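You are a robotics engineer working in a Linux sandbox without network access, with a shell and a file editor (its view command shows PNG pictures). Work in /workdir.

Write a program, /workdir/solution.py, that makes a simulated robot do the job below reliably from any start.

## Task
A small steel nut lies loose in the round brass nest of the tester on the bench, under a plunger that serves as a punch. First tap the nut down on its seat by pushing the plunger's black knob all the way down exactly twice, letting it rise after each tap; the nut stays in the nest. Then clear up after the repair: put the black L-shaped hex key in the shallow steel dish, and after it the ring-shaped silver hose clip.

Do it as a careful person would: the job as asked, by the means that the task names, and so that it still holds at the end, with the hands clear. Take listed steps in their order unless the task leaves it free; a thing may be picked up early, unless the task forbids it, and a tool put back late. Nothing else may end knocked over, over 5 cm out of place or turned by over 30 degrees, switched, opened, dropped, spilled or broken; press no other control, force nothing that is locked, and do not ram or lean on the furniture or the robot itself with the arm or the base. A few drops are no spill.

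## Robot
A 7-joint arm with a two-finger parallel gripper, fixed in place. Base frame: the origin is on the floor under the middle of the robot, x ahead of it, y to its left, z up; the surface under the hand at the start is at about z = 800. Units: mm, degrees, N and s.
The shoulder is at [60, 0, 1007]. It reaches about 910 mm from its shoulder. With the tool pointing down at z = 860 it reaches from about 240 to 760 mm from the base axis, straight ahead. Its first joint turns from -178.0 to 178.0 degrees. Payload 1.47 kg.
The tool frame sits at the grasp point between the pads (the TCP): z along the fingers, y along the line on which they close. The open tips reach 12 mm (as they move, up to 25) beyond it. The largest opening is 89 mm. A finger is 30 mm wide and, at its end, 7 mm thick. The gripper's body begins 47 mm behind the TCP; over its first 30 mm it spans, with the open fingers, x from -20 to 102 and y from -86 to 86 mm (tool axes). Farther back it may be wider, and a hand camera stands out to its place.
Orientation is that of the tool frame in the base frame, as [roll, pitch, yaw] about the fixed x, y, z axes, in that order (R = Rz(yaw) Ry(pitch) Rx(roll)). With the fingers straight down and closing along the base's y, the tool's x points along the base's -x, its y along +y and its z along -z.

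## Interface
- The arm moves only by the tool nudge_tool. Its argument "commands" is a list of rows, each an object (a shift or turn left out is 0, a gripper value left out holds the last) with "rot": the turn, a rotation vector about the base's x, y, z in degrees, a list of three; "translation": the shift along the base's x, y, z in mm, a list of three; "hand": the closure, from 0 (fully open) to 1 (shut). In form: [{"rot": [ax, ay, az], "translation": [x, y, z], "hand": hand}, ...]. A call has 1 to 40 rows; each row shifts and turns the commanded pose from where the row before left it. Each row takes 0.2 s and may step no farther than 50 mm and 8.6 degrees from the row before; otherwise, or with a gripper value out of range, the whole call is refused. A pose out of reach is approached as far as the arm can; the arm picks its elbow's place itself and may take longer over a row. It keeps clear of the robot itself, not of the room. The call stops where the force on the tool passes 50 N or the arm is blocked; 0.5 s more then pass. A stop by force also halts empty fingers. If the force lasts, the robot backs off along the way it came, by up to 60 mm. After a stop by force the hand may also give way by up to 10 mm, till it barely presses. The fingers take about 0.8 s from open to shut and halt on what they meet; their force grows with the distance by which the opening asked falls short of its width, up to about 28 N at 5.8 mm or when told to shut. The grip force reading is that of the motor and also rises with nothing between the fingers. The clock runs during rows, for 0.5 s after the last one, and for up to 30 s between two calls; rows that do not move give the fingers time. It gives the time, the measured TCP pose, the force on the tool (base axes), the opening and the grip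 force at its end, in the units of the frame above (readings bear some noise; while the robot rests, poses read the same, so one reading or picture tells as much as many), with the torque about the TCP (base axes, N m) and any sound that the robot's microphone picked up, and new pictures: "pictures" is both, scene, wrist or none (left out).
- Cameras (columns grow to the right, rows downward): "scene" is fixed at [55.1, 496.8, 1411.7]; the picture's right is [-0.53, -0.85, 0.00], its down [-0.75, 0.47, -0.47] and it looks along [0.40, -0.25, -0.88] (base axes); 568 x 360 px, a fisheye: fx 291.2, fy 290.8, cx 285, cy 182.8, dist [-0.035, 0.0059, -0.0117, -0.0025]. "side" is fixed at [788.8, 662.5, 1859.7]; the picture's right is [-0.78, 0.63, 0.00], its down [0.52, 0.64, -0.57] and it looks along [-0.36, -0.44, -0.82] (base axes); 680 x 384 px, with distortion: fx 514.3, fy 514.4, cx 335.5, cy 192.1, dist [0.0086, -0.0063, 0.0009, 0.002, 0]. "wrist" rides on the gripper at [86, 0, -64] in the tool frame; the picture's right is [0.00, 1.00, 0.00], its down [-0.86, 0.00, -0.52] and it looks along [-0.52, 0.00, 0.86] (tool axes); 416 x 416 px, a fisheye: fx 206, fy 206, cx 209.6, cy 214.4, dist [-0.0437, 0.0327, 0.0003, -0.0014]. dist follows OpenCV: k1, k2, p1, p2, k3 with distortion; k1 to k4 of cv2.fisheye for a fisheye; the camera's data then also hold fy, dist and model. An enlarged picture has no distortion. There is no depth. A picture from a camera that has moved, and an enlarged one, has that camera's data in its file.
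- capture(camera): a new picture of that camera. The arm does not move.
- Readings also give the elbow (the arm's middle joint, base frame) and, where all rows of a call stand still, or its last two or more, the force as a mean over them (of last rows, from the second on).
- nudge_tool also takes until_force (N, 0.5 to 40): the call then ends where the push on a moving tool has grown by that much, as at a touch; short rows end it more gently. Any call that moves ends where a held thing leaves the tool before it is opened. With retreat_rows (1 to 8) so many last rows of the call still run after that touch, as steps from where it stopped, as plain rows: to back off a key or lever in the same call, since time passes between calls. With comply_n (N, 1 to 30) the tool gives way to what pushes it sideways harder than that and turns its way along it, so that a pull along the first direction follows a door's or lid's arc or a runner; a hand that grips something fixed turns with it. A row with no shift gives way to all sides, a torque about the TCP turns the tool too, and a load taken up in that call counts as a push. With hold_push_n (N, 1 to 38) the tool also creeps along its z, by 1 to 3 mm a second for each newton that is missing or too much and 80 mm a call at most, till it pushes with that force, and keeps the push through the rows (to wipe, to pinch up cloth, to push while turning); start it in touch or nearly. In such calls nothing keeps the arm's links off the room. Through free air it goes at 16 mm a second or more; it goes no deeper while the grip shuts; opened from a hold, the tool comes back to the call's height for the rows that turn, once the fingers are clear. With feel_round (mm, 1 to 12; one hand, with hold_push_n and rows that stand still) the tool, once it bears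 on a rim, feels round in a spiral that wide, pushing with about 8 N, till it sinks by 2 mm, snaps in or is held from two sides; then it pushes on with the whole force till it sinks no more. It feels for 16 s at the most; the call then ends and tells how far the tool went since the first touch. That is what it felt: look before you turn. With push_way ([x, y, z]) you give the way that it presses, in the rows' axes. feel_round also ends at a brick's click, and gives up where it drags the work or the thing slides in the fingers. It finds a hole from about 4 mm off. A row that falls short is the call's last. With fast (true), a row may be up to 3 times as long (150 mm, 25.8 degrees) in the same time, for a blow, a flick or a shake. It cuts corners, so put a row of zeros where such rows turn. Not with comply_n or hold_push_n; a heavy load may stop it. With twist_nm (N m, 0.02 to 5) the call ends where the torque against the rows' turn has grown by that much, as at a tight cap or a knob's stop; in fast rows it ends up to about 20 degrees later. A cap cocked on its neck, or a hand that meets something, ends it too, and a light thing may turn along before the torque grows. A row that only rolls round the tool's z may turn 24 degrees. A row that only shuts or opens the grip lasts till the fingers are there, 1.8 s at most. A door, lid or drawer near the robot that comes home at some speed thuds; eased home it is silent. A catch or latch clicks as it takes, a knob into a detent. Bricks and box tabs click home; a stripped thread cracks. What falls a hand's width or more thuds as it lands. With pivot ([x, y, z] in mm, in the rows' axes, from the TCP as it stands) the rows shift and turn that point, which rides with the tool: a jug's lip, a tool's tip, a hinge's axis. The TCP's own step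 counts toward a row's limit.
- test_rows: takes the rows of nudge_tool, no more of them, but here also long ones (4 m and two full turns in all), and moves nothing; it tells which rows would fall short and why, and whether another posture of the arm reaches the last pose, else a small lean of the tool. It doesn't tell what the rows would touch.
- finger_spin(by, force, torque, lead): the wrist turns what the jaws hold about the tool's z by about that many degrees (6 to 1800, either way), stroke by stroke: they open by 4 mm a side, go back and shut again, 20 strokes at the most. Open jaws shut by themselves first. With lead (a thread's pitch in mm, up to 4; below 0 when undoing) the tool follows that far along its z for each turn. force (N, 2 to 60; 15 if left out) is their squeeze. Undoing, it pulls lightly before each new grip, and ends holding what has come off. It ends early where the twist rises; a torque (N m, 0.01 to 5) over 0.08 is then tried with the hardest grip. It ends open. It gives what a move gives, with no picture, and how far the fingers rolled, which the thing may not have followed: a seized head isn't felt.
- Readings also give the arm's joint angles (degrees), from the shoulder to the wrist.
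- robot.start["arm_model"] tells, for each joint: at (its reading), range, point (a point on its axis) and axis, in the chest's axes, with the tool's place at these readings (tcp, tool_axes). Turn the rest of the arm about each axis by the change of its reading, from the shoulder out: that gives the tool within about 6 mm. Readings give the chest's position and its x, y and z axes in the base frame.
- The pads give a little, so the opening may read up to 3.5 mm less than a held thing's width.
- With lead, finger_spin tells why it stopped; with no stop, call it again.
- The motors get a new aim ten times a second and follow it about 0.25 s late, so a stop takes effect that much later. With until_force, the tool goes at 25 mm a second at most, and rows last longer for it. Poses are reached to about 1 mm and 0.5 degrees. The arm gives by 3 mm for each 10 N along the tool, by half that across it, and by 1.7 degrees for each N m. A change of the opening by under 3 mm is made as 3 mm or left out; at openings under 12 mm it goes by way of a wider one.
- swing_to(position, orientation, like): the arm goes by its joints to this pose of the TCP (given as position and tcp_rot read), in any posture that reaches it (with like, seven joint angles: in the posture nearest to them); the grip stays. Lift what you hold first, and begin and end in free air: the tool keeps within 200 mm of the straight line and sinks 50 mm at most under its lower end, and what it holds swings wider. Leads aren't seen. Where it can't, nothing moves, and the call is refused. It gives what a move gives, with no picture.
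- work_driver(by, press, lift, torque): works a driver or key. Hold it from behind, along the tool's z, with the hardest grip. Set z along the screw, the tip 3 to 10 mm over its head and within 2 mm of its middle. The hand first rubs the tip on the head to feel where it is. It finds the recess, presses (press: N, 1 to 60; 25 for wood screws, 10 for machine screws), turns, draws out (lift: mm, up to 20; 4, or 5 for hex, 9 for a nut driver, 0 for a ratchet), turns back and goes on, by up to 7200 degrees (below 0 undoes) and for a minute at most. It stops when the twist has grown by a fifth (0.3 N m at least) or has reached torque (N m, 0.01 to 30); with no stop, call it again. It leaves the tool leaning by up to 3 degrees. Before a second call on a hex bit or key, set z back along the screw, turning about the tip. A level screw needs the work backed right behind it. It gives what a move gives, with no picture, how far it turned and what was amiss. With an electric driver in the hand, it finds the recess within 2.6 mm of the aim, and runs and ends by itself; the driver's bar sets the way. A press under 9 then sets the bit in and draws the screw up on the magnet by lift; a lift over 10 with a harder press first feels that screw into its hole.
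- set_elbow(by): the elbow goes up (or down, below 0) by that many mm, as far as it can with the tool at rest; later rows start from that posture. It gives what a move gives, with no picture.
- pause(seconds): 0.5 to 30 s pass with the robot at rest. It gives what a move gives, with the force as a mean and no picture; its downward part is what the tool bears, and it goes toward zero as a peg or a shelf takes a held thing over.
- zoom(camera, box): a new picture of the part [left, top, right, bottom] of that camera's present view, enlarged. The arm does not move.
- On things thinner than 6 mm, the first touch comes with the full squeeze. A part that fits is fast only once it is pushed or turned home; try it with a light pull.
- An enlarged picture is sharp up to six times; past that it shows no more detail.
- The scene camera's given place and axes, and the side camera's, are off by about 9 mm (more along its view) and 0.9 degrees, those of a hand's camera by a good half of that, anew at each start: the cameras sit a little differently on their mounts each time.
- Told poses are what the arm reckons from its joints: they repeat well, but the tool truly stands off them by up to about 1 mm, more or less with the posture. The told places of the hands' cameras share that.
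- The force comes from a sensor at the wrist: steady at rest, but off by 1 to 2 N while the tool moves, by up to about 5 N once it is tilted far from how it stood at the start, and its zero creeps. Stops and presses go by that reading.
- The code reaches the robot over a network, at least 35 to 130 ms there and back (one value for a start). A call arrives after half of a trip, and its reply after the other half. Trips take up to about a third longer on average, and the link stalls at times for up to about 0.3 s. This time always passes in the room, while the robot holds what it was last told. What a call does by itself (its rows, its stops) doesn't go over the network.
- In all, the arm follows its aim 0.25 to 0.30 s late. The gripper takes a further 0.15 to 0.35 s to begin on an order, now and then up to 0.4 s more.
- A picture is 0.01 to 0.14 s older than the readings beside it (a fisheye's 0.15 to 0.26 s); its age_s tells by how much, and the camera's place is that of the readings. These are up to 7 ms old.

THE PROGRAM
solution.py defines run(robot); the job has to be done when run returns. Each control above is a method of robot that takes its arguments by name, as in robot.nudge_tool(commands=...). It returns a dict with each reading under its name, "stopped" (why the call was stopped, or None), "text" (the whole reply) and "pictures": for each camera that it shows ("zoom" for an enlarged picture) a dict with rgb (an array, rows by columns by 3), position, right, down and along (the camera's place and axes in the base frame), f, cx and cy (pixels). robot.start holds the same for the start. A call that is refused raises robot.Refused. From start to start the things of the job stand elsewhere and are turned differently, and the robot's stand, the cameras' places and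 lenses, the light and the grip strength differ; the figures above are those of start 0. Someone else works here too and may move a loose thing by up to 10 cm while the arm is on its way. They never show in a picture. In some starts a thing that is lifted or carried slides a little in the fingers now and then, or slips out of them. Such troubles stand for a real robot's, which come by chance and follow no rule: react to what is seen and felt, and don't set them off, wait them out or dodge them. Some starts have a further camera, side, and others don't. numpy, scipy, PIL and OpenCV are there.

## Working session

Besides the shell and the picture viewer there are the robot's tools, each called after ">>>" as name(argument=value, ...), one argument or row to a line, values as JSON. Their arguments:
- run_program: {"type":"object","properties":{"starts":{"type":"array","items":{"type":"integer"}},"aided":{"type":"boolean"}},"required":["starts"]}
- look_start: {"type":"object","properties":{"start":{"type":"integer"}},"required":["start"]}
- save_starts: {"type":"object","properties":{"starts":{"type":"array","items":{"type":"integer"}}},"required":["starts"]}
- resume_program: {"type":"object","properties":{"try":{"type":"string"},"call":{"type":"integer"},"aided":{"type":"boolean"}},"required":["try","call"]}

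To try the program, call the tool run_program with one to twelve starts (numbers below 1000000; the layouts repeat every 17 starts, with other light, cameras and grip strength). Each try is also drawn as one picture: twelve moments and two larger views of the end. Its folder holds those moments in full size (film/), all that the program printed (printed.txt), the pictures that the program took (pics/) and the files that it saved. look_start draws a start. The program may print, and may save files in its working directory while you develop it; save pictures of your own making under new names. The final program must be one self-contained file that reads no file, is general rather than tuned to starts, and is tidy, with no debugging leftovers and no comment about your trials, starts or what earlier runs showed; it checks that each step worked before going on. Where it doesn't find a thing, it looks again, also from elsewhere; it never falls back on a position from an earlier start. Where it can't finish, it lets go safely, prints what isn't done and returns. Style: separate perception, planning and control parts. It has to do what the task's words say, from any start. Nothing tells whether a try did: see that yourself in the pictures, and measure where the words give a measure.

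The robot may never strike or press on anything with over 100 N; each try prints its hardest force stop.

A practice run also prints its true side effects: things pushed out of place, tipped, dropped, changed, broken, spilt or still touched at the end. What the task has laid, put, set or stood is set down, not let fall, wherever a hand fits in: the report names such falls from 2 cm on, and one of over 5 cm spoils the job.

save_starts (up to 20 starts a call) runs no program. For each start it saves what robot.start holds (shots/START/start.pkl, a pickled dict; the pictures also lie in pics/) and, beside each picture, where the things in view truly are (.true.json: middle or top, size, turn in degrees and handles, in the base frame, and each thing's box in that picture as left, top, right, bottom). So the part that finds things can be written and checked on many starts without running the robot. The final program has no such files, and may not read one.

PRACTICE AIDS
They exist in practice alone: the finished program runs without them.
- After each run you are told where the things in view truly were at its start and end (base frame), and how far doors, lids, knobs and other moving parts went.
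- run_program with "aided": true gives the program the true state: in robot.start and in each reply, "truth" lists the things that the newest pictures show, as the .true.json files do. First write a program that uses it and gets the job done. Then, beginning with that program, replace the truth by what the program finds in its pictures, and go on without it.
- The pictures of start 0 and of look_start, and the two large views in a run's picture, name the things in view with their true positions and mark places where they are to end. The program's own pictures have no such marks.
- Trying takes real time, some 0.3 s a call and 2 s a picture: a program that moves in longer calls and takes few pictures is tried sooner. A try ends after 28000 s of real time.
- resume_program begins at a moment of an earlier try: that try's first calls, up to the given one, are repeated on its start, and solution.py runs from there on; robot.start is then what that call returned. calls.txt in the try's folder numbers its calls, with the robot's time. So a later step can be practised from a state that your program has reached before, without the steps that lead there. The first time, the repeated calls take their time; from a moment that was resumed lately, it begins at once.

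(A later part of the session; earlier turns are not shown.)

```bash
cd /workdir && cmp solution.py final_candidate.py && echo same && wc -l solution.py && ls runs | grep 028 && for d in runs/028_start*; do echo "== $d: $(wc -l < $d/calls.txt) calls"; cat $d/printed.txt | head -20; done; ls runs/028_start50005; head -c 3000 runs/028_start50005/calls.txt
```

```text
same
1367 solution.py
028_start50001
028_start50002
028_start50003
028_start50004
028_start50005
028_start50006
028_start50007
028_start50008
028_start50009
028_start50010
028_start50011
028_start50012
== runs/028_start50001: 93 calls
Done: the nut is tapped twice, and the hex key and the hose clip lie in the dish.
== runs/028_start50002: 99 calls
Done: the nut is tapped twice, and the hex key and the hose clip lie in the dish.
== runs/028_start50003: 92 calls
Done: the nut is tapped twice, and the hex key and the hose clip lie in the dish.
== runs/028_start50004: 101 calls
Done: the nut is tapped twice, and the hex key and the hose clip lie in the dish.
== runs/028_start50005: 136 calls
Done: the nut is tapped twice, and the hex key and the hose clip lie in the dish.
== runs/028_start50006: 100 calls
Done: the nut is tapped twice, and the hex key and the hose clip lie in the dish.
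== runs/028_start50007: 135 calls
Done: the nut is tapped twice, and the hex key and the hose clip lie in the dish.
== runs/028_start50008: 119 calls
Done: the nut is tapped twice, and the hex key and the hose clip lie in the dish.
== runs/028_start50009: 107 calls
Done: the nut is tapped twice, and the hex key and the hose clip lie in the dish.
== runs/028_start50010: 91 calls
Done: the nut is tapped twice, and the hex key and the hose clip lie in the dish.
== runs/028_start50011: 92 calls
Done: the nut is tapped twice, and the hex key and the hose clip lie in the dish.
== runs/028_start50012: 96 calls
Done: the nut is tapped twice, and the hex key and the hose clip lie in the dish.
calls.txt
film
film.png
pics
printed.txt
solution.py
1 3.6 s swing_to
2 4.8 s nudge_tool
3 4.8 s capture
4 7.2 s nudge_tool
5 7.3 s capture
6 9.7 s nudge_tool
7 9.7 s capture
8 10.6 s test_rows
9 15.8 s nudge_tool
10 15.8 s zoom
11 15.9 s test_rows
12 18.3 s nudge_tool
13 18.4 s zoom
14 18.5 s test_rows
15 20.9 s nudge_tool
16 20.9 s zoom
17 21.0 s test_rows
18 23.4 s nudge_tool
19 23.5 s zoom
20 23.6 s test_rows
21 25.9 s nudge_tool
22 26.0 s zoom
23 27.6 s nudge_tool
24 28.9 s nudge_tool
25 31.7 s nudge_tool
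26 32.9 s nudge_tool
27 34.1 s nudge_tool
28 35.3 s nudge_tool
29 36.5 s nudge_tool
30 37.7 s nudge_tool
31 40.9 s nudge_tool
32 42.3 s nudge_tool
33 42.3 s zoom
34 43.7 s nudge_tool
35 46.5 s nudge_tool
36 47.7 s nudge_tool
37 48.9 s nudge_tool
38 50.1 s nudge_tool
39 51.3 s nudge_tool
40 52.5 s nudge_tool
41 55.7 s nudge_tool
42 57.1 s nudge_tool
43 57.3 s zoom
44 62.3 s nudge_tool
45 62.4 s capture
46 64.2 s nudge_tool
47 64.2 s capture
48 66.0 s nudge_tool
49 67.2 s nudge_tool
50 67.3 s capture
51 69.1 s nudge_tool
52 69.1 s capture
53 70.9 s nudge_tool
54 71.0 s capture
55 73.7 s nudge_tool
56 73.7 s zoom
57 83.1 s nudge_tool
58 83.1 s zoom
59 89.6 s nudge_tool
60 90.5 s set_elbow
61 90.6 s test_rows
62 92.0 s nudge_tool
63 93.8 s nudge_tool
64 98.6 s nudge_tool
65 98.6 s capture
66 99.8 s nudge_tool
67 101.2 s nudge_tool
68 103.9 s nudge_tool
69 105.5 s pause
70 108.1 s nudge_tool
71 112.7 s nudge_tool
72 112.7 s zoom
73 115.7 s nudge_tool
74 116.6 s set_elbow
75 116.7 s test_rows
76 118.1 s nudge_tool
77 129.4 s nudge_tool
78 130.6 s nudge_tool
79 132.2 s nudge_tool
80 138.5 s nudge_tool
81 140.0 s pause
82 142.4 s nudge_tool
83 145.7 s nudge_tool
84 145.7 s zoom
85 148.8 s nudge_tool
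86 148.8 s zoom
87 152.9 s nudge_tool
88 153.8 s set_elbow
89 153.9 s test_rows
90 155.3 s nudge_tool
91 157.1 s nudge_tool
92 161.9 s nudge_tool
93 161.9 s capture
94 163.2 s nudge_tool
95 164.6 s nudge_tool
96 169.4 s nudge_tool
97 169.4 s capture
98 172.4 s nudge_tool
99 173.6 s nudge_tool
100 176.2 s nudge_tool
101 180.0 s nudge_tool
102 180.1 s zoom
103 185.5 s nudge_tool
104 185.5 s zoom
105 189.9 s nudge_tool
106 190.8 s set_elbow
107 190.9 s test_rows
108 192.9 s nudge_tool
109 194.7 s nudge_tool
110 199.9 s nudge_tool
111 201.1 s nudge_tool
112 203.1 s nudge_tool
113 208.7 s nudge_tool
114 210.2 s pause
115 212.6 s nudge_tool
116 214.8 s nudge_tool
117 214.9 s zoom
118 217.1 s nudge_tool
119 218.0 s set_elbow
120 218.1 s test_rows
121 219.9 s nudge_tool
122 221.7 s nudge_tool
123 226.8 s nudge_tool
124 228.0 s nudge_tool
125 230.0 s nudge_tool
126 235.0 s nudge_tool
127 235.0 s capture
128 238.1 s nudge_tool
129 239.3 s nudge_tool
130 241.9 s nudge_tool
131 243.3 s nudge_tool
132 243.3 s zoom
133 245.0 s nudge_tool
134 245.1 s zoom
135 248.4 s pause
136 250.0 s nudge_tool
```

```bash
cd /workdir && grep -n "^def \|^class \|^    def \|^# " solution.py | sed -n 1,200p; grep -n "pause\|set_elbow" solution.py
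```

```text
16:# The room and the things; heights are above the bench.
26:# The robot.
35:def heading(angle):
41:def angle_of(vector):
45:def wrap(angle):
49:def turned(points, angle):
54:def above(xy, height):
60:def bearing(xy):
65:def distance(a, b):
69:def tool_axes(yaw, lean=0.0):
74:# ------------------------------------------------------------------------------------------------
75:# Perception
76:# ------------------------------------------------------------------------------------------------
78:class Grid:
81:    def __init__(self, centre, reach, cell):
88:    def read(self, image, xy):
94:class View:
97:    def __init__(self, picture, tcp, axes):
104:    def carried_to(self, tcp, axes):
111:    def project(self, points):
123:    def frames(self, points):
131:    def shows(self, points):
136:    def through(self, points, height):
141:    def colours(self, points):
147:    def plan(self, grid, height):
153:class WholeView(View):
160:class Dish:
165:    def radii(self, xy):
168:    def wall_gap(self, xy):
172:    def room_for(self, fingers):
177:    def level_at(self, xy):
181:    def props_up(self, thing):
186:    def crowds(self, thing):
190:    def bears(self, thing):
194:    def holds(self, thing):
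200:class Key:
209:    def centre(self):
213:    def at(self, points):
216:    def outline(self):
222:class TuckedKey:
228:    def centre(self):
231:    def outline(self):
236:class Clip:
243:    def outline(self):
249:class StandingClip(Clip):
253:    def outline(self):
258:def smooth(image, sigma):
262:def disc(cells):
266:def lightness(colours):
271:def blackness(shades):
276:def slopes(image):
280:def band_mean(image, grid, inner, outer, weight=None):
291:def peaks(score, grid, spacing, least, count):
299:def patches_of(mask, grid, least):
305:class Edges:
308:    def __init__(self, view, grid, height, faint):
317:    def circle(self, radius, slack, least_seen):
324:def knob_candidates(views):
344:def knob_in(view, guess):
374:class Mount:
379:    def pose(self, view):
383:    def corrected(self, view):
389:def fit_mount(sightings):
391:    def misfits(values):
398:    def cost(values):
407:def dishes_in(view, grid):
415:class KeyMatcher:
425:    def __init__(self, view, grid, height, on_edge):
432:    def darkness(self, key, points, across):
440:    def rated(self, key):
447:    def bars(self, count):
460:    def refined(self, key):
470:def keys_in(view, grid, level=0.0, on_edge=False):
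481:def clips_in(view, grid, level=0.0):
495:    def rated(centre, score):
514:def open_ground(view, points, dish, bench):
516:    def gap(xy, height):
528:def standing_clips_in(view, grid, dish, bench):
548:def tucked_keys_in(view, grid, dish, bench):
560:def key_lies_at(view, key):
570:def surest(things):
574:def dish_sighted(view, place):
579:def dish_under_hand(view, dish):
586:def thing_sighted(kind, view, place, dish):
596:def fallen_thing_sighted(kind, view, place, dish, bench):
602:def likely_places(kind, views, bench=None):
607:    def support(thing):
617:def bare_bench(views, grid, dish):
637:class Bench:
640:    def __init__(self, views, dish):
648:    def inset(self, xy):
652:    def surrounds(self, xy):
656:    def was_bare(self, xy):
660:    def vacate(self, points, margin):
671:    def clutter_gap(self, xy):
675:    def tall_gap(self, xy):
680:# ------------------------------------------------------------------------------------------------
681:# Planning
682:# ------------------------------------------------------------------------------------------------
692:class Pose:
700:    def of(cls, position, axes):
706:    def position(self):
710:    def yaw(self):
714:    def axes(self):
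717:    def at_height(self, height):
720:    def shifted(self, step, rise=0.0):
725:    def on_bench(self, points):
729:    def in_hand(self, points):
734:class Hold:
741:    def fits(self, width):
748:def arc(start, goal):
757:def eased_rise(start, height):
763:def knob_search_pose(direction):
767:def knob_view_pose(knob, rise, twist):
776:def knob_pose(knob, short, rise):
781:def survey_poses(middle, radius, spread):
785:def close_view_pose(place, twist, farthest):
792:def finger_points(opening):
798:def body_points(opening):
805:def shortfall(gaps, wanted):
810:def awkwardness(poses, opening, bench):
817:def grip_sites(thing):
828:def press_sites(thing, dish):
839:def room_to_grip(thing, dish):
847:def poses_over(sites, opening, bench, dish, failed):
861:def drawn_clear(start, bench, dish):
871:def backing_off(start, load, width, bench, dish):
876:    def cost(pose):
889:def spot_in_dish(load, width, twist, dish, contents):
905:def bowed_path(start, goal, bow):
913:def raised_over_things(path, load, bench, dish, least):
924:def carry_path(start, load, width, bench, dish, contents, least):
940:# ------------------------------------------------------------------------------------------------
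941:# Control
942:# ------------------------------------------------------------------------------------------------
944:class Unfinished(Exception):
948:class Arm:
954:    def __init__(self, robot):
963:    def position(self):
967:    def axes(self):
971:    def pose(self):
975:    def height(self):
979:    def width(self):
983:    def upward_force(self):
986:    def rows_through(self, poses, step):
995:    def follow(self, poses, step=42.0, **guard):
1008:    def arrived(self):
1016:    def reaches(self, poses):
1019:    def unfold(self, pose):
1030:    def raise_elbow(self):
1034:    def to_height(self, height, step=42.0, **guard):
1037:    def rise(self):
1043:    def travel(self, goal):
1048:    def touch_down(self, level, force):
1055:    def open_to(self, width):
1059:    def holds_something(self):
1064:    def let_go(self):
1067:    def set_down(self):
1073:    def view_of(self, picture):
1076:    def look(self):
1079:    def look_at(self, point, reach):
1090:# ------------------------------------------------------------------------------------------------
1091:# The job
1092:# ------------------------------------------------------------------------------------------------
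1094:class Tester:
1099:    def __init__(self, arm):
1104:    def find(self):
1120:    def sight(self, guess, rise, twist):
1129:    def calibrate_camera(self):
1138:    def push(self):
1152:    def has_risen(self):
1160:    def tap(self):
1172:class Clearing:
1176:    def __init__(self, arm, knob):
1186:    def survey(self, radius, spread):
1193:    def leads(self, kind, expected):
1211:    def find(self, kind, expected=None):
1220:    def inspect(self, kind, place, twist, lenient):
1233:    def approach(self, sites, opening, failed):
1243:    def come_down(self, pose):
1249:    def draw_clear(self, press):
1255:    def pick_up(self, thing, grip, trusted):
1270:    def carry(self, path):
1275:    def dish_is_below(self):
1283:    def deliver(self, load, hold):
1306:    def attempt(self, thing, failed):
1322:    def put_away(self, kind):
1336:    def check(self, kind):
1341:def withdraw(arm):
1348:def run(robot):
1032:            self.reading = self.robot.set_elbow(by=150)
1061:        self.reading = self.robot.pause(seconds=1.0)
```

```bash
cd /workdir && for d in runs/028_start*; do echo "== $d: set_elbow $(grep -c set_elbow $d/calls.txt) pause $(grep -c pause $d/calls.txt)"; awk '$1>43{printf "%s ", ($4=="nudge_tool"?"n":($4=="capture"?"c":($4=="zoom"?"z":($4=="pause"?"PAUSE":($4=="set_elbow"?"|E":($4=="test_rows"?"t":$4))))))}END{print ""}' $d/calls.txt; done
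```

```text
== runs/028_start50001: set_elbow 2 pause 1
n c n c n c n c n z n z n |E t n n n c n n n n c n n n n z n z n |E t n n n n n n c n n n n z n z PAUSE n 
== runs/028_start50002: set_elbow 2 pause 1
n c n c n c n c n z n z n |E t n n n c n n n c n n n n z n z n |E t n n n n n c n n n n z c n z c n z n z n z PAUSE n 
== runs/028_start50003: set_elbow 2 pause 1
n c n c n c n c n z n z n |E t n n n c n n n c n n n n z n z n |E t n n n n n n c n n n n z n z PAUSE n 
== runs/028_start50004: set_elbow 3 pause 1
n c n c n c n c n z n z n |E t n n c n n z n z n |E t n n c n n n c n n n n z n z n |E t n n n n n c n n n n z n z PAUSE n 
== runs/028_start50005: set_elbow 5 pause 4
n c n c n n c n c n c n z n z n |E t n n n c n n n PAUSE n n z n |E t n n n n n PAUSE n n z n z n |E t n n n c n n n c n n n n z n z n |E t n n n n n n PAUSE n n z n |E t n n n n n n c n n n n z n z PAUSE n 
== runs/028_start50006: set_elbow 3 pause 1
n c n c n c n c n z n z n |E t n n n c n n z n |E t n n c n n n c n n n n z n z n |E t n n n n n c n n n n z n z PAUSE n 
== runs/028_start50007: set_elbow 5 pause 3
n c n c n c n c n c n z n z n |E t n n c n n n PAUSE n n z n z n |E t n n n c n n n PAUSE n n z n z n |E t n n c n n z n z n |E t n n c n n n c n n n n z n z n |E t n n n n n n c n n n n z n z PAUSE n 
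== runs/028_start50008: set_elbow 4 pause 3
n c n c n c n c n z n z n |E t n n n c n n n PAUSE n n z n |E t n n n c n n n c n n n n z n z n |E t n n n n n n PAUSE n n z n |E t n n n n n n c n n n n z n z PAUSE n 
== runs/028_start50009: set_elbow 3 pause 2
n c n c n c n c n z n z n |E t n n n c n n n PAUSE n n z n z n |E t n n n c n n n c n n n n z n z n |E t n n n n n c n n n n z n z PAUSE n 
== runs/028_start50010: set_elbow 2 pause 1
n c n c n c n c n z n z n |E t n n n c n n n c n n n n z n z n |E t n n n n n c n n n n z n z PAUSE n 
== runs/028_start50011: set_elbow 2 pause 1
n c n c n c n c n z n z n |E t n n n c n n n c n n n n z n z n |E t n n n n n n c n n n n z n z PAUSE n 
== runs/028_start50012: set_elbow 2 pause 1
n c n c n c n c n c n z n n z n |E t n n n c n n n n c n n n n z n z n |E t n n n n n n c n n n n z n z PAUSE n 
```

```bash
cd /workdir && sed -n 940,1367p solution.py
```

```text
# ------------------------------------------------------------------------------------------------
# Control
# ------------------------------------------------------------------------------------------------

class Unfinished(Exception):
    """The job cannot go on."""


class Arm:
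    """Moves the hand through poses and takes its pictures.

    The robot takes steps from the pose last commanded, so that pose is tracked here as the aim.
    """

    def __init__(self, robot):
        self.robot = robot
        self.reading = robot.start
        self.aim = (self.position, self.axes)
        self.camera = View(robot.start["pictures"]["wrist"], *self.aim)
        self.mount = Mount()
        self.gripping = False

    @property
    def position(self):
        return np.array(self.reading["position"], float)

    @property
    def axes(self):
        return Rotation.from_euler("xyz", self.reading["tcp_rot"], degrees=True).as_matrix()

    @property
    def pose(self):
        return Pose.of(*self.aim)

    @property
    def height(self):
        return self.position[2] - BENCH_Z

    @property
    def width(self):
        return self.reading["grip_width"]

    @property
    def upward_force(self):
        return self.reading["wrist_force"][2]

    def rows_through(self, poses, step):
        rows, (position, axes) = [], self.aim
        for pose in poses:
            shift, turn = pose.position - position, Rotation.from_matrix(pose.axes @ axes.T).as_rotvec(degrees=True)
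            count = int(max(np.linalg.norm(shift) / step, np.linalg.norm(turn) / 8.3)) + 1
            rows += [{"translation": (shift / count).tolist(), "rot": (turn / count).tolist()}] * count
            position, axes = pose.position, pose.axes
        return rows

    def follow(self, poses, step=42.0, **guard):
        """Moves through poses; false if a touch, a blockage or a lost load stopped the hand."""
        rows = self.rows_through(poses, step) + [{}, {}]
        for first in range(0, len(rows), 40):
            self.reading = self.robot.nudge_tool(commands=rows[first:first + 40], **guard)
            if self.reading["stopped"]:
                turning = any(np.linalg.norm(row["rot"]) > 0.5 for row in rows if row)
                reset = turning or "measured" in self.reading["stopped"]
                self.aim = (self.position, self.axes if reset else poses[-1].axes)
                return False
        self.aim = (poses[-1].position, poses[-1].axes)
        return True

    def arrived(self):
        """Whether the unloaded hand is at its aim; if not, the aim becomes its true pose."""
        turn = Rotation.from_matrix(self.axes @ self.aim[1].T).magnitude()
        if distance(self.position, self.aim[0]) < 2.5 and np.degrees(turn) < 1.5:
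            return True
        self.aim = (self.position, self.axes)
        return False

    def reaches(self, poses):
        return not self.robot.test_rows(commands=self.rows_through(poses, 200.0)[:40]).get("would fall short")

    def unfold(self, pose):
        """Swings from any posture to a pose with the elbow up and the wrist unwound; false if it can't."""
        orientation = Rotation.from_matrix(pose.axes).as_euler("xyz", degrees=True)
        try:
            self.reading = self.robot.swing_to(position=pose.position.tolist(), orientation=orientation.tolist(),
                                               like=[bearing(pose.xy), -20, 0, 100, 0, 50, 0])
        except self.robot.Refused:
            return False
        self.aim = (self.position, self.axes)
        return not self.reading["stopped"]

    def raise_elbow(self):
        with suppress(self.robot.Refused):
            self.reading = self.robot.set_elbow(by=150)

    def to_height(self, height, step=42.0, **guard):
        return self.follow([self.pose.at_height(height)], step, **guard)

    def rise(self):
        """Goes straight up to where the hand is clear of everything on the bench."""
        for _ in range(2):
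            if self.pose.height < TRAVEL_HEIGHT - 5.0:
                self.follow(eased_rise(self.pose, TRAVEL_HEIGHT))

    def travel(self, goal):
        """Goes to a pose high above the bench; false if it doesn't get there."""
        self.rise()
        return any(self.follow(arc(self.pose, goal)) and self.arrived() for _ in range(2))

    def touch_down(self, level, force):
        """Lowers the hand till it meets something, and tells how far above the level the tips then are."""
        start, ground = self.pose, level + TIP_REACH
        heights = np.arange(min(ground + 12.0, start.height - 3.0), ground - 18.0, -3.0)
        self.follow([start.at_height(height) for height in heights], 10.0, until_force=force)
        return self.height - ground

    def open_to(self, width):
        self.reading = self.robot.nudge_tool(commands=[{"hand": float(np.clip(1.0 - width / FULL_OPENING, 0, 1))}])
        self.gripping = width == 0.0

    def holds_something(self):
        """Whether something keeps the fingers apart after they have had the time to shut."""
        self.reading = self.robot.pause(seconds=1.0)
        return self.gripping and self.width > 3.0

    def let_go(self):
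        self.open_to(self.width + RELEASE_GAP)

    def set_down(self):
        """Lowers whatever is held on to what is beneath it and lets go."""
        if self.holds_something():
            self.touch_down(0.0, 4.0)
            self.let_go()

    def view_of(self, picture):
        return self.mount.corrected(View(picture, self.position, self.axes))

    def look(self):
        return self.view_of(self.robot.capture(camera="wrist")["pictures"]["wrist"])

    def look_at(self, point, reach):
        """An enlarged picture of what lies within a reach of a point."""
        ring = above(point[:2] + reach * heading(np.arange(0.0, 360.0, 30.0)), point[2] - BENCH_Z)
        pixels = np.array(self.camera.carried_to(self.position, self.axes).project(ring))
        size = np.array(self.camera.rgb.shape[1::-1]) - 1
        half = min(np.ptp(pixels, axis=1).max(), size.min() * 0.7) / 2
        middle = np.clip((pixels.min(axis=1) + pixels.max(axis=1)) / 2, half, size - half)
        box = [int(edge) for edge in (*(middle - half), *(middle + half))]
        return self.view_of(self.robot.zoom(camera="wrist", box=box)["pictures"]["zoom"])


# ------------------------------------------------------------------------------------------------
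# The job
# ------------------------------------------------------------------------------------------------

class Tester:
    """Finds the plunger's knob and pushes it."""
    TIP_SHORT, TIP_DROP = 7.0, 30.0
    SEAT_FORCE = 13.0

    def __init__(self, arm):
        self.arm = arm
        self.knob = self.find()
        self.calibrate_camera()

    def find(self):
        if not any(self.arm.unfold(knob_search_pose(direction)) for direction in (35, 0, -35, 70, -70)):
            raise Unfinished("the arm can't unfold")
        if self.arm.width < FULL_OPENING - 3.0:
            self.arm.open_to(FULL_OPENING)
        views = []
        for directions in ((35, 0, -35), (-60, -18, 18, 60)):
            for direction in directions:
                self.arm.travel(knob_search_pose(direction))
                views.append(self.arm.look())
            for guess in knob_candidates(views):
                sighting = self.sight(guess, 180.0, 0.0) or self.sight(guess, 165.0, 0.0)
                if sighting:
                    return sighting[1]
        raise Unfinished("the plunger's knob wasn't found")

    def sight(self, guess, rise, twist):
        """(view, knob) as seen from straight above, or None."""
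        pose = knob_view_pose(guess, rise, twist)
        if not (self.arm.reaches(arc(self.arm.pose, pose)) and self.arm.travel(pose)):
            return None
        view = self.arm.look_at(guess, 55.0)
        knob = knob_in(view, guess)
        return None if knob is None else (view, knob)

    def calibrate_camera(self):
        """Learns how the camera sits on the hand by viewing the knob with the wrist turned both ways."""
        stands = ((180.0, -50.0), (215.0, 0.0), (180.0, 50.0), (170.0, 0.0))
        sightings = list(filter(None, (self.sight(self.knob, *stand) for stand in stands)))
        if len(sightings) > 1:
            mount, knob, misfit = fit_mount(sightings)
            if misfit < 4.0:
                self.arm.mount, self.knob = mount, knob

    def push(self):
        """Pushes the knob down till it resists and lets it up; true if it went its whole travel."""
        touch = knob_pose(self.knob, self.TIP_SHORT, self.TIP_DROP)
        self.arm.travel(touch.at_height(touch.height + 17.0))
        unloaded = self.arm.upward_force
        for depth in np.arange(PLUNGER_TRAVEL - 14.0, PLUNGER_TRAVEL + 30.0, 7.0):
            moved = self.arm.follow([touch.at_height(touch.height - depth)], step=8.0)
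            resists = self.arm.upward_force - unloaded > self.SEAT_FORCE or not moved
            if resists:
                break
        travel = touch.height - self.arm.height
        self.arm.follow([touch.at_height(touch.height + 17.0)], step=10.0)
        return resists and travel > PLUNGER_TRAVEL - 12.0

    def has_risen(self):
        for short, rise in ((45.0, 75.0), (50.0, 95.0), (40.0, 65.0)):
            self.arm.travel(knob_pose(self.knob, short, rise))
            knob = knob_in(self.arm.look_at(self.knob, 55.0), self.knob)
            if knob is not None and distance(knob, self.knob) < 12.0:
                return True
        return False

    def tap(self):
        if self.arm.width > 1.0:
            self.arm.open_to(0.0)
        for _ in range(2):
            tapped = self.push()
            if not self.has_risen():
                raise Unfinished("the plunger wasn't seen to rise")
            if tapped:
                return
        raise Unfinished("the plunger didn't go all the way down")


class Clearing:
    """Finds the loose things on the bench in front of the tester's knob and puts them in the dish."""
    ATTEMPTS = 20

    def __init__(self, arm, knob):
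        self.arm, self.direction = arm, bearing(knob)
        self.farthest = distance(knob[:2], SHOULDER) - 160.0
        self.dish = self.bench = None
        self.contents = []
        self.overview = self.survey(300.0, 56)
        self.dish = self.find(Dish)
        self.dish_home = self.dish.centre
        self.bench = Bench(self.overview, self.dish)

    def survey(self, radius, spread):
        views = []
        for pose in survey_poses(self.direction, radius, spread):
            self.arm.travel(pose)
            views.append(self.arm.look())
        return views

    def leads(self, kind, expected):
        """(place, twist, lenient) of the close looks to take for a thing, from the likeliest to a fresh search.

        The later looks for a thing that has been handled are lenient: it may have fallen and landed badly.
        """
        handled = expected is not None and kind is not Dish
        if expected is None:
            yield from ((place, 0.0, False) for place in likely_places(kind, self.overview, self.bench))
        else:
            for twist in (0.0, 70.0):
                yield expected, twist, False
                yield from ((place, twist, False) for place in likely_places(kind, [self.arm.look()], self.bench)[:2])
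        if handled:
            round_dish = self.dish.centre + (DISH_RADIUS + 25.0) * heading(np.arange(0.0, 360.0, 60.0))
            yield from ((place, 0.0, True) for place in (expected, *round_dish) if self.bench.inset(place) > 0.0)
        for radius, twist in ((380.0, 0.0), (240.0, -70.0)):
            yield from ((place, twist, handled) for place in likely_places(kind, self.survey(radius, 70), self.bench))

    def find(self, kind, expected=None):
        for place, twist, lenient in self.leads(kind, expected):
            thing = self.inspect(kind, place, twist, lenient)
            if thing and distance(thing.centre, place) > 55.0 and not (lenient and self.dish.bears(thing)):
                thing = self.inspect(kind, thing.centre, twist, lenient)
            if thing:
                return thing
        raise Unfinished(f"the {kind.NAME} wasn't found")

    def inspect(self, kind, place, twist, lenient):
        """Takes a close look at a place, and keeps track of the dish if it should be there."""
        self.arm.travel(close_view_pose(place, twist, self.farthest))
        view = self.arm.look_at(above(place, 0.0), 140.0)
        if kind is Dish:
            return dish_sighted(view, place)
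        if self.dish.radii(place) < DISH_RADIUS + 40.0:
            self.dish = dish_sighted(view, place) or self.find(Dish, self.dish.centre)
        thing = thing_sighted(kind, view, place, self.dish)
        if lenient and not thing:
            thing = fallen_thing_sighted(kind, view, place, self.dish, self.bench)
        return thing if thing and self.bench.surrounds(thing.centre) else None

    def approach(self, sites, opening, failed):
        """Brings the hand, opened, above the best site that it can come down on, and returns its pose there."""
        for pose in poses_over(sites, opening, self.bench, self.dish, failed):
            if self.arm.travel(pose):
                self.arm.raise_elbow()
                if self.arm.reaches(arc(pose, pose.at_height(TIP_REACH - 5.0))):
                    self.arm.open_to(opening)
                    return pose
        raise Unfinished("it is out of reach")

    def come_down(self, pose):
        """Lowers the hand till it touches, slowly near tall things; tells how far above the ground the tips are."""
        if not awkwardness([pose], self.arm.width, self.bench):
            self.arm.to_height(TIP_REACH + 90.0)
        return self.arm.touch_down(self.dish.level_at(pose.xy), 3.0)

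    def draw_clear(self, press):
        """Presses lightly on the thing under the shut fingertips and slides it to where there is more room."""
        if 1.5 < self.come_down(press) < 20.0:
            self.arm.to_height(self.arm.height - 2.0)
            self.arm.follow([drawn_clear(self.arm.pose, self.bench, self.dish)], step=4.0)

    def pick_up(self, thing, grip, trusted):
        """Comes down round a thing and grips it; true if it is then between the fingers."""
        arm, hold, propped = self.arm, HOLDS[type(thing)], self.dish.props_up(thing)
        if not -9.0 < self.come_down(grip) < (15.0 if propped else 9.0):
            return False
        if isinstance(thing, Key) and not trusted and not key_lies_at(arm.look(), thing):
            return False
        for rise in (hold.rise, 20.0) if propped else (hold.rise,):
            arm.to_height(arm.height + rise)
            arm.open_to(0.0)
            if hold.fits(arm.width):
                return True
            arm.open_to(max(hold.opening, arm.width + 8.0))
        return False

    def carry(self, path):
        """Follows a path with a held thing, feeling its way where there is little room."""
        guard = {"until_force": 10.0} if awkwardness(path, self.arm.width, self.bench) > 25.0 else {}
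        return self.arm.follow(path, **guard)

    def dish_is_below(self):
        """Looks down at the end of a carry; false if the dish has been moved, whose new place is then noted."""
        dish = dish_under_hand(self.arm.look(), self.dish)
        if dish is self.dish:
            return True
        self.dish, self.dish_home = dish, dish.centre
        return False

    def deliver(self, load, hold):
        """Sets a held outline down in the dish, or back where it lay if the dish isn't felt where it was."""
        arm, origin = self.arm, self.arm.pose
        hang = max(arm.height - TIP_REACH - self.dish.level_at(origin.xy), 0.0)
        lead = backing_off(origin, load, arm.width, self.bench, self.dish)
        for least in (22.0, 55.0, 70.0, 100.0):
            path = carry_path(lead[-1], load, arm.width, self.bench, self.dish, self.contents, least)
            path = [pose.at_height(pose.height + hang) for pose in path]
            carried = self.carry(lead + eased_rise(lead[-1], path[0].height) + path[1:]) and hold.fits(arm.width)
            over_dish = carried and self.dish_is_below()
            if over_dish and arm.touch_down(DISH_FLOOR + hang, 4.0) < 15.0:
                arm.let_go()
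                return
            if not arm.holds_something():
                return
            if over_dish:
                self.carry([pose.at_height(path[-1].height) for pose in [*path[::-1], origin]])
                arm.set_down()
                self.dish = self.find(Dish, self.dish.centre)
                return
            lead = [arm.pose]
        raise Unfinished("the way to the dish is blocked")

    def attempt(self, thing, failed):
        """Takes a thing to the dish or, if the wall is in the way, draws it clear; returns the pose tried.

        Near the wall, and wherever grips keep failing, the two are tried in turn till the thing moves.
        """
        room, crowded = room_to_grip(thing, self.dish), self.dish.crowds(thing)
        if room < -6.0 or ((crowded or len(failed) > 2) and (len(failed) + (room < 0.0)) % 2):
            pose = self.approach(press_sites(thing, self.dish), 0.0, failed)
            self.draw_clear(pose)
        else:
            hold = HOLDS[type(thing)]
            pose = self.approach(grip_sites(thing), hold.opening, failed)
            if self.pick_up(thing, pose, trusted=crowded or bool(failed)):
                self.deliver(pose.in_hand(thing.outline()), hold)
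        return pose

    def put_away(self, kind):
        """Works on a thing till it is seen to lie in the dish; it may stay leaning if the dish begins to shift."""
        thing, failed = self.find(kind), []
        self.bench.vacate(thing.outline(), 16.0)
        for _ in range(self.ATTEMPTS):
            if self.dish.holds(thing) or (self.dish.bears(thing) and self.dish.radii(self.dish_home) > 22.0):
                break
            pose = self.attempt(thing, failed)
            before, thing = thing, self.find(kind, self.arm.pose.xy)
            failed = [*failed, pose] if distance(thing.centre, before.centre) < 5.0 else []
        if not self.dish.bears(thing):
            raise Unfinished(f"the {kind.NAME} couldn't be brought to the dish")
        self.contents.append(thing.outline())

    def check(self, kind):
        if not self.dish.bears(self.find(kind, self.dish.centre)):
            raise Unfinished(f"the {kind.NAME} is no longer in the dish")


def withdraw(arm):
    """Sets down anything still held and leaves the hand open above the bench."""
    arm.set_down()
    arm.rise()
    arm.open_to(FULL_OPENING)


def run(robot):
    arm = Arm(robot)
    to_do = ["the first tap", "the second tap", "the hex key in the dish", "the hose clip in the dish"]
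    try:
        tester = Tester(arm)
        for _ in range(2):
            tester.tap()
            to_do.pop(0)
        clearing = Clearing(arm, tester.knob)
        for kind in (Key, Clip):
            clearing.put_away(kind)
            to_do.pop(0)
        to_do.append("the hex key in the dish")
        clearing.check(Key)
        print("Done: the nut is tapped twice, and the hex key and the hose clip lie in the dish.")
    except (Unfinished, robot.Refused) as trouble:
        print(f"Not done: {', '.join(to_do)} ({trouble}).")
    finally:
        with suppress(robot.Refused):
            withdraw(arm)
```

View /workdir/runs/028_start50005/film.png

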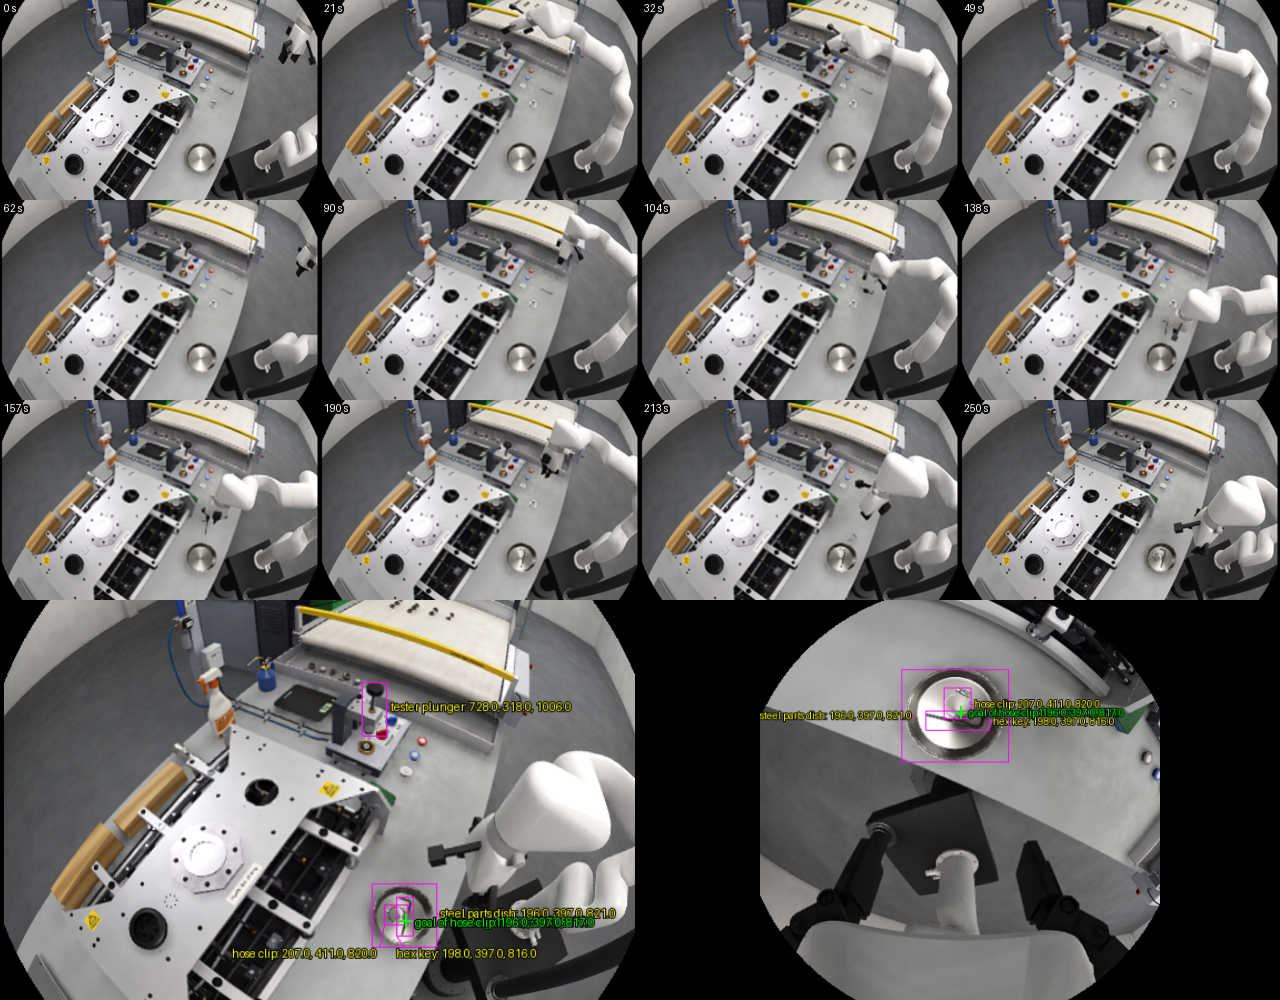

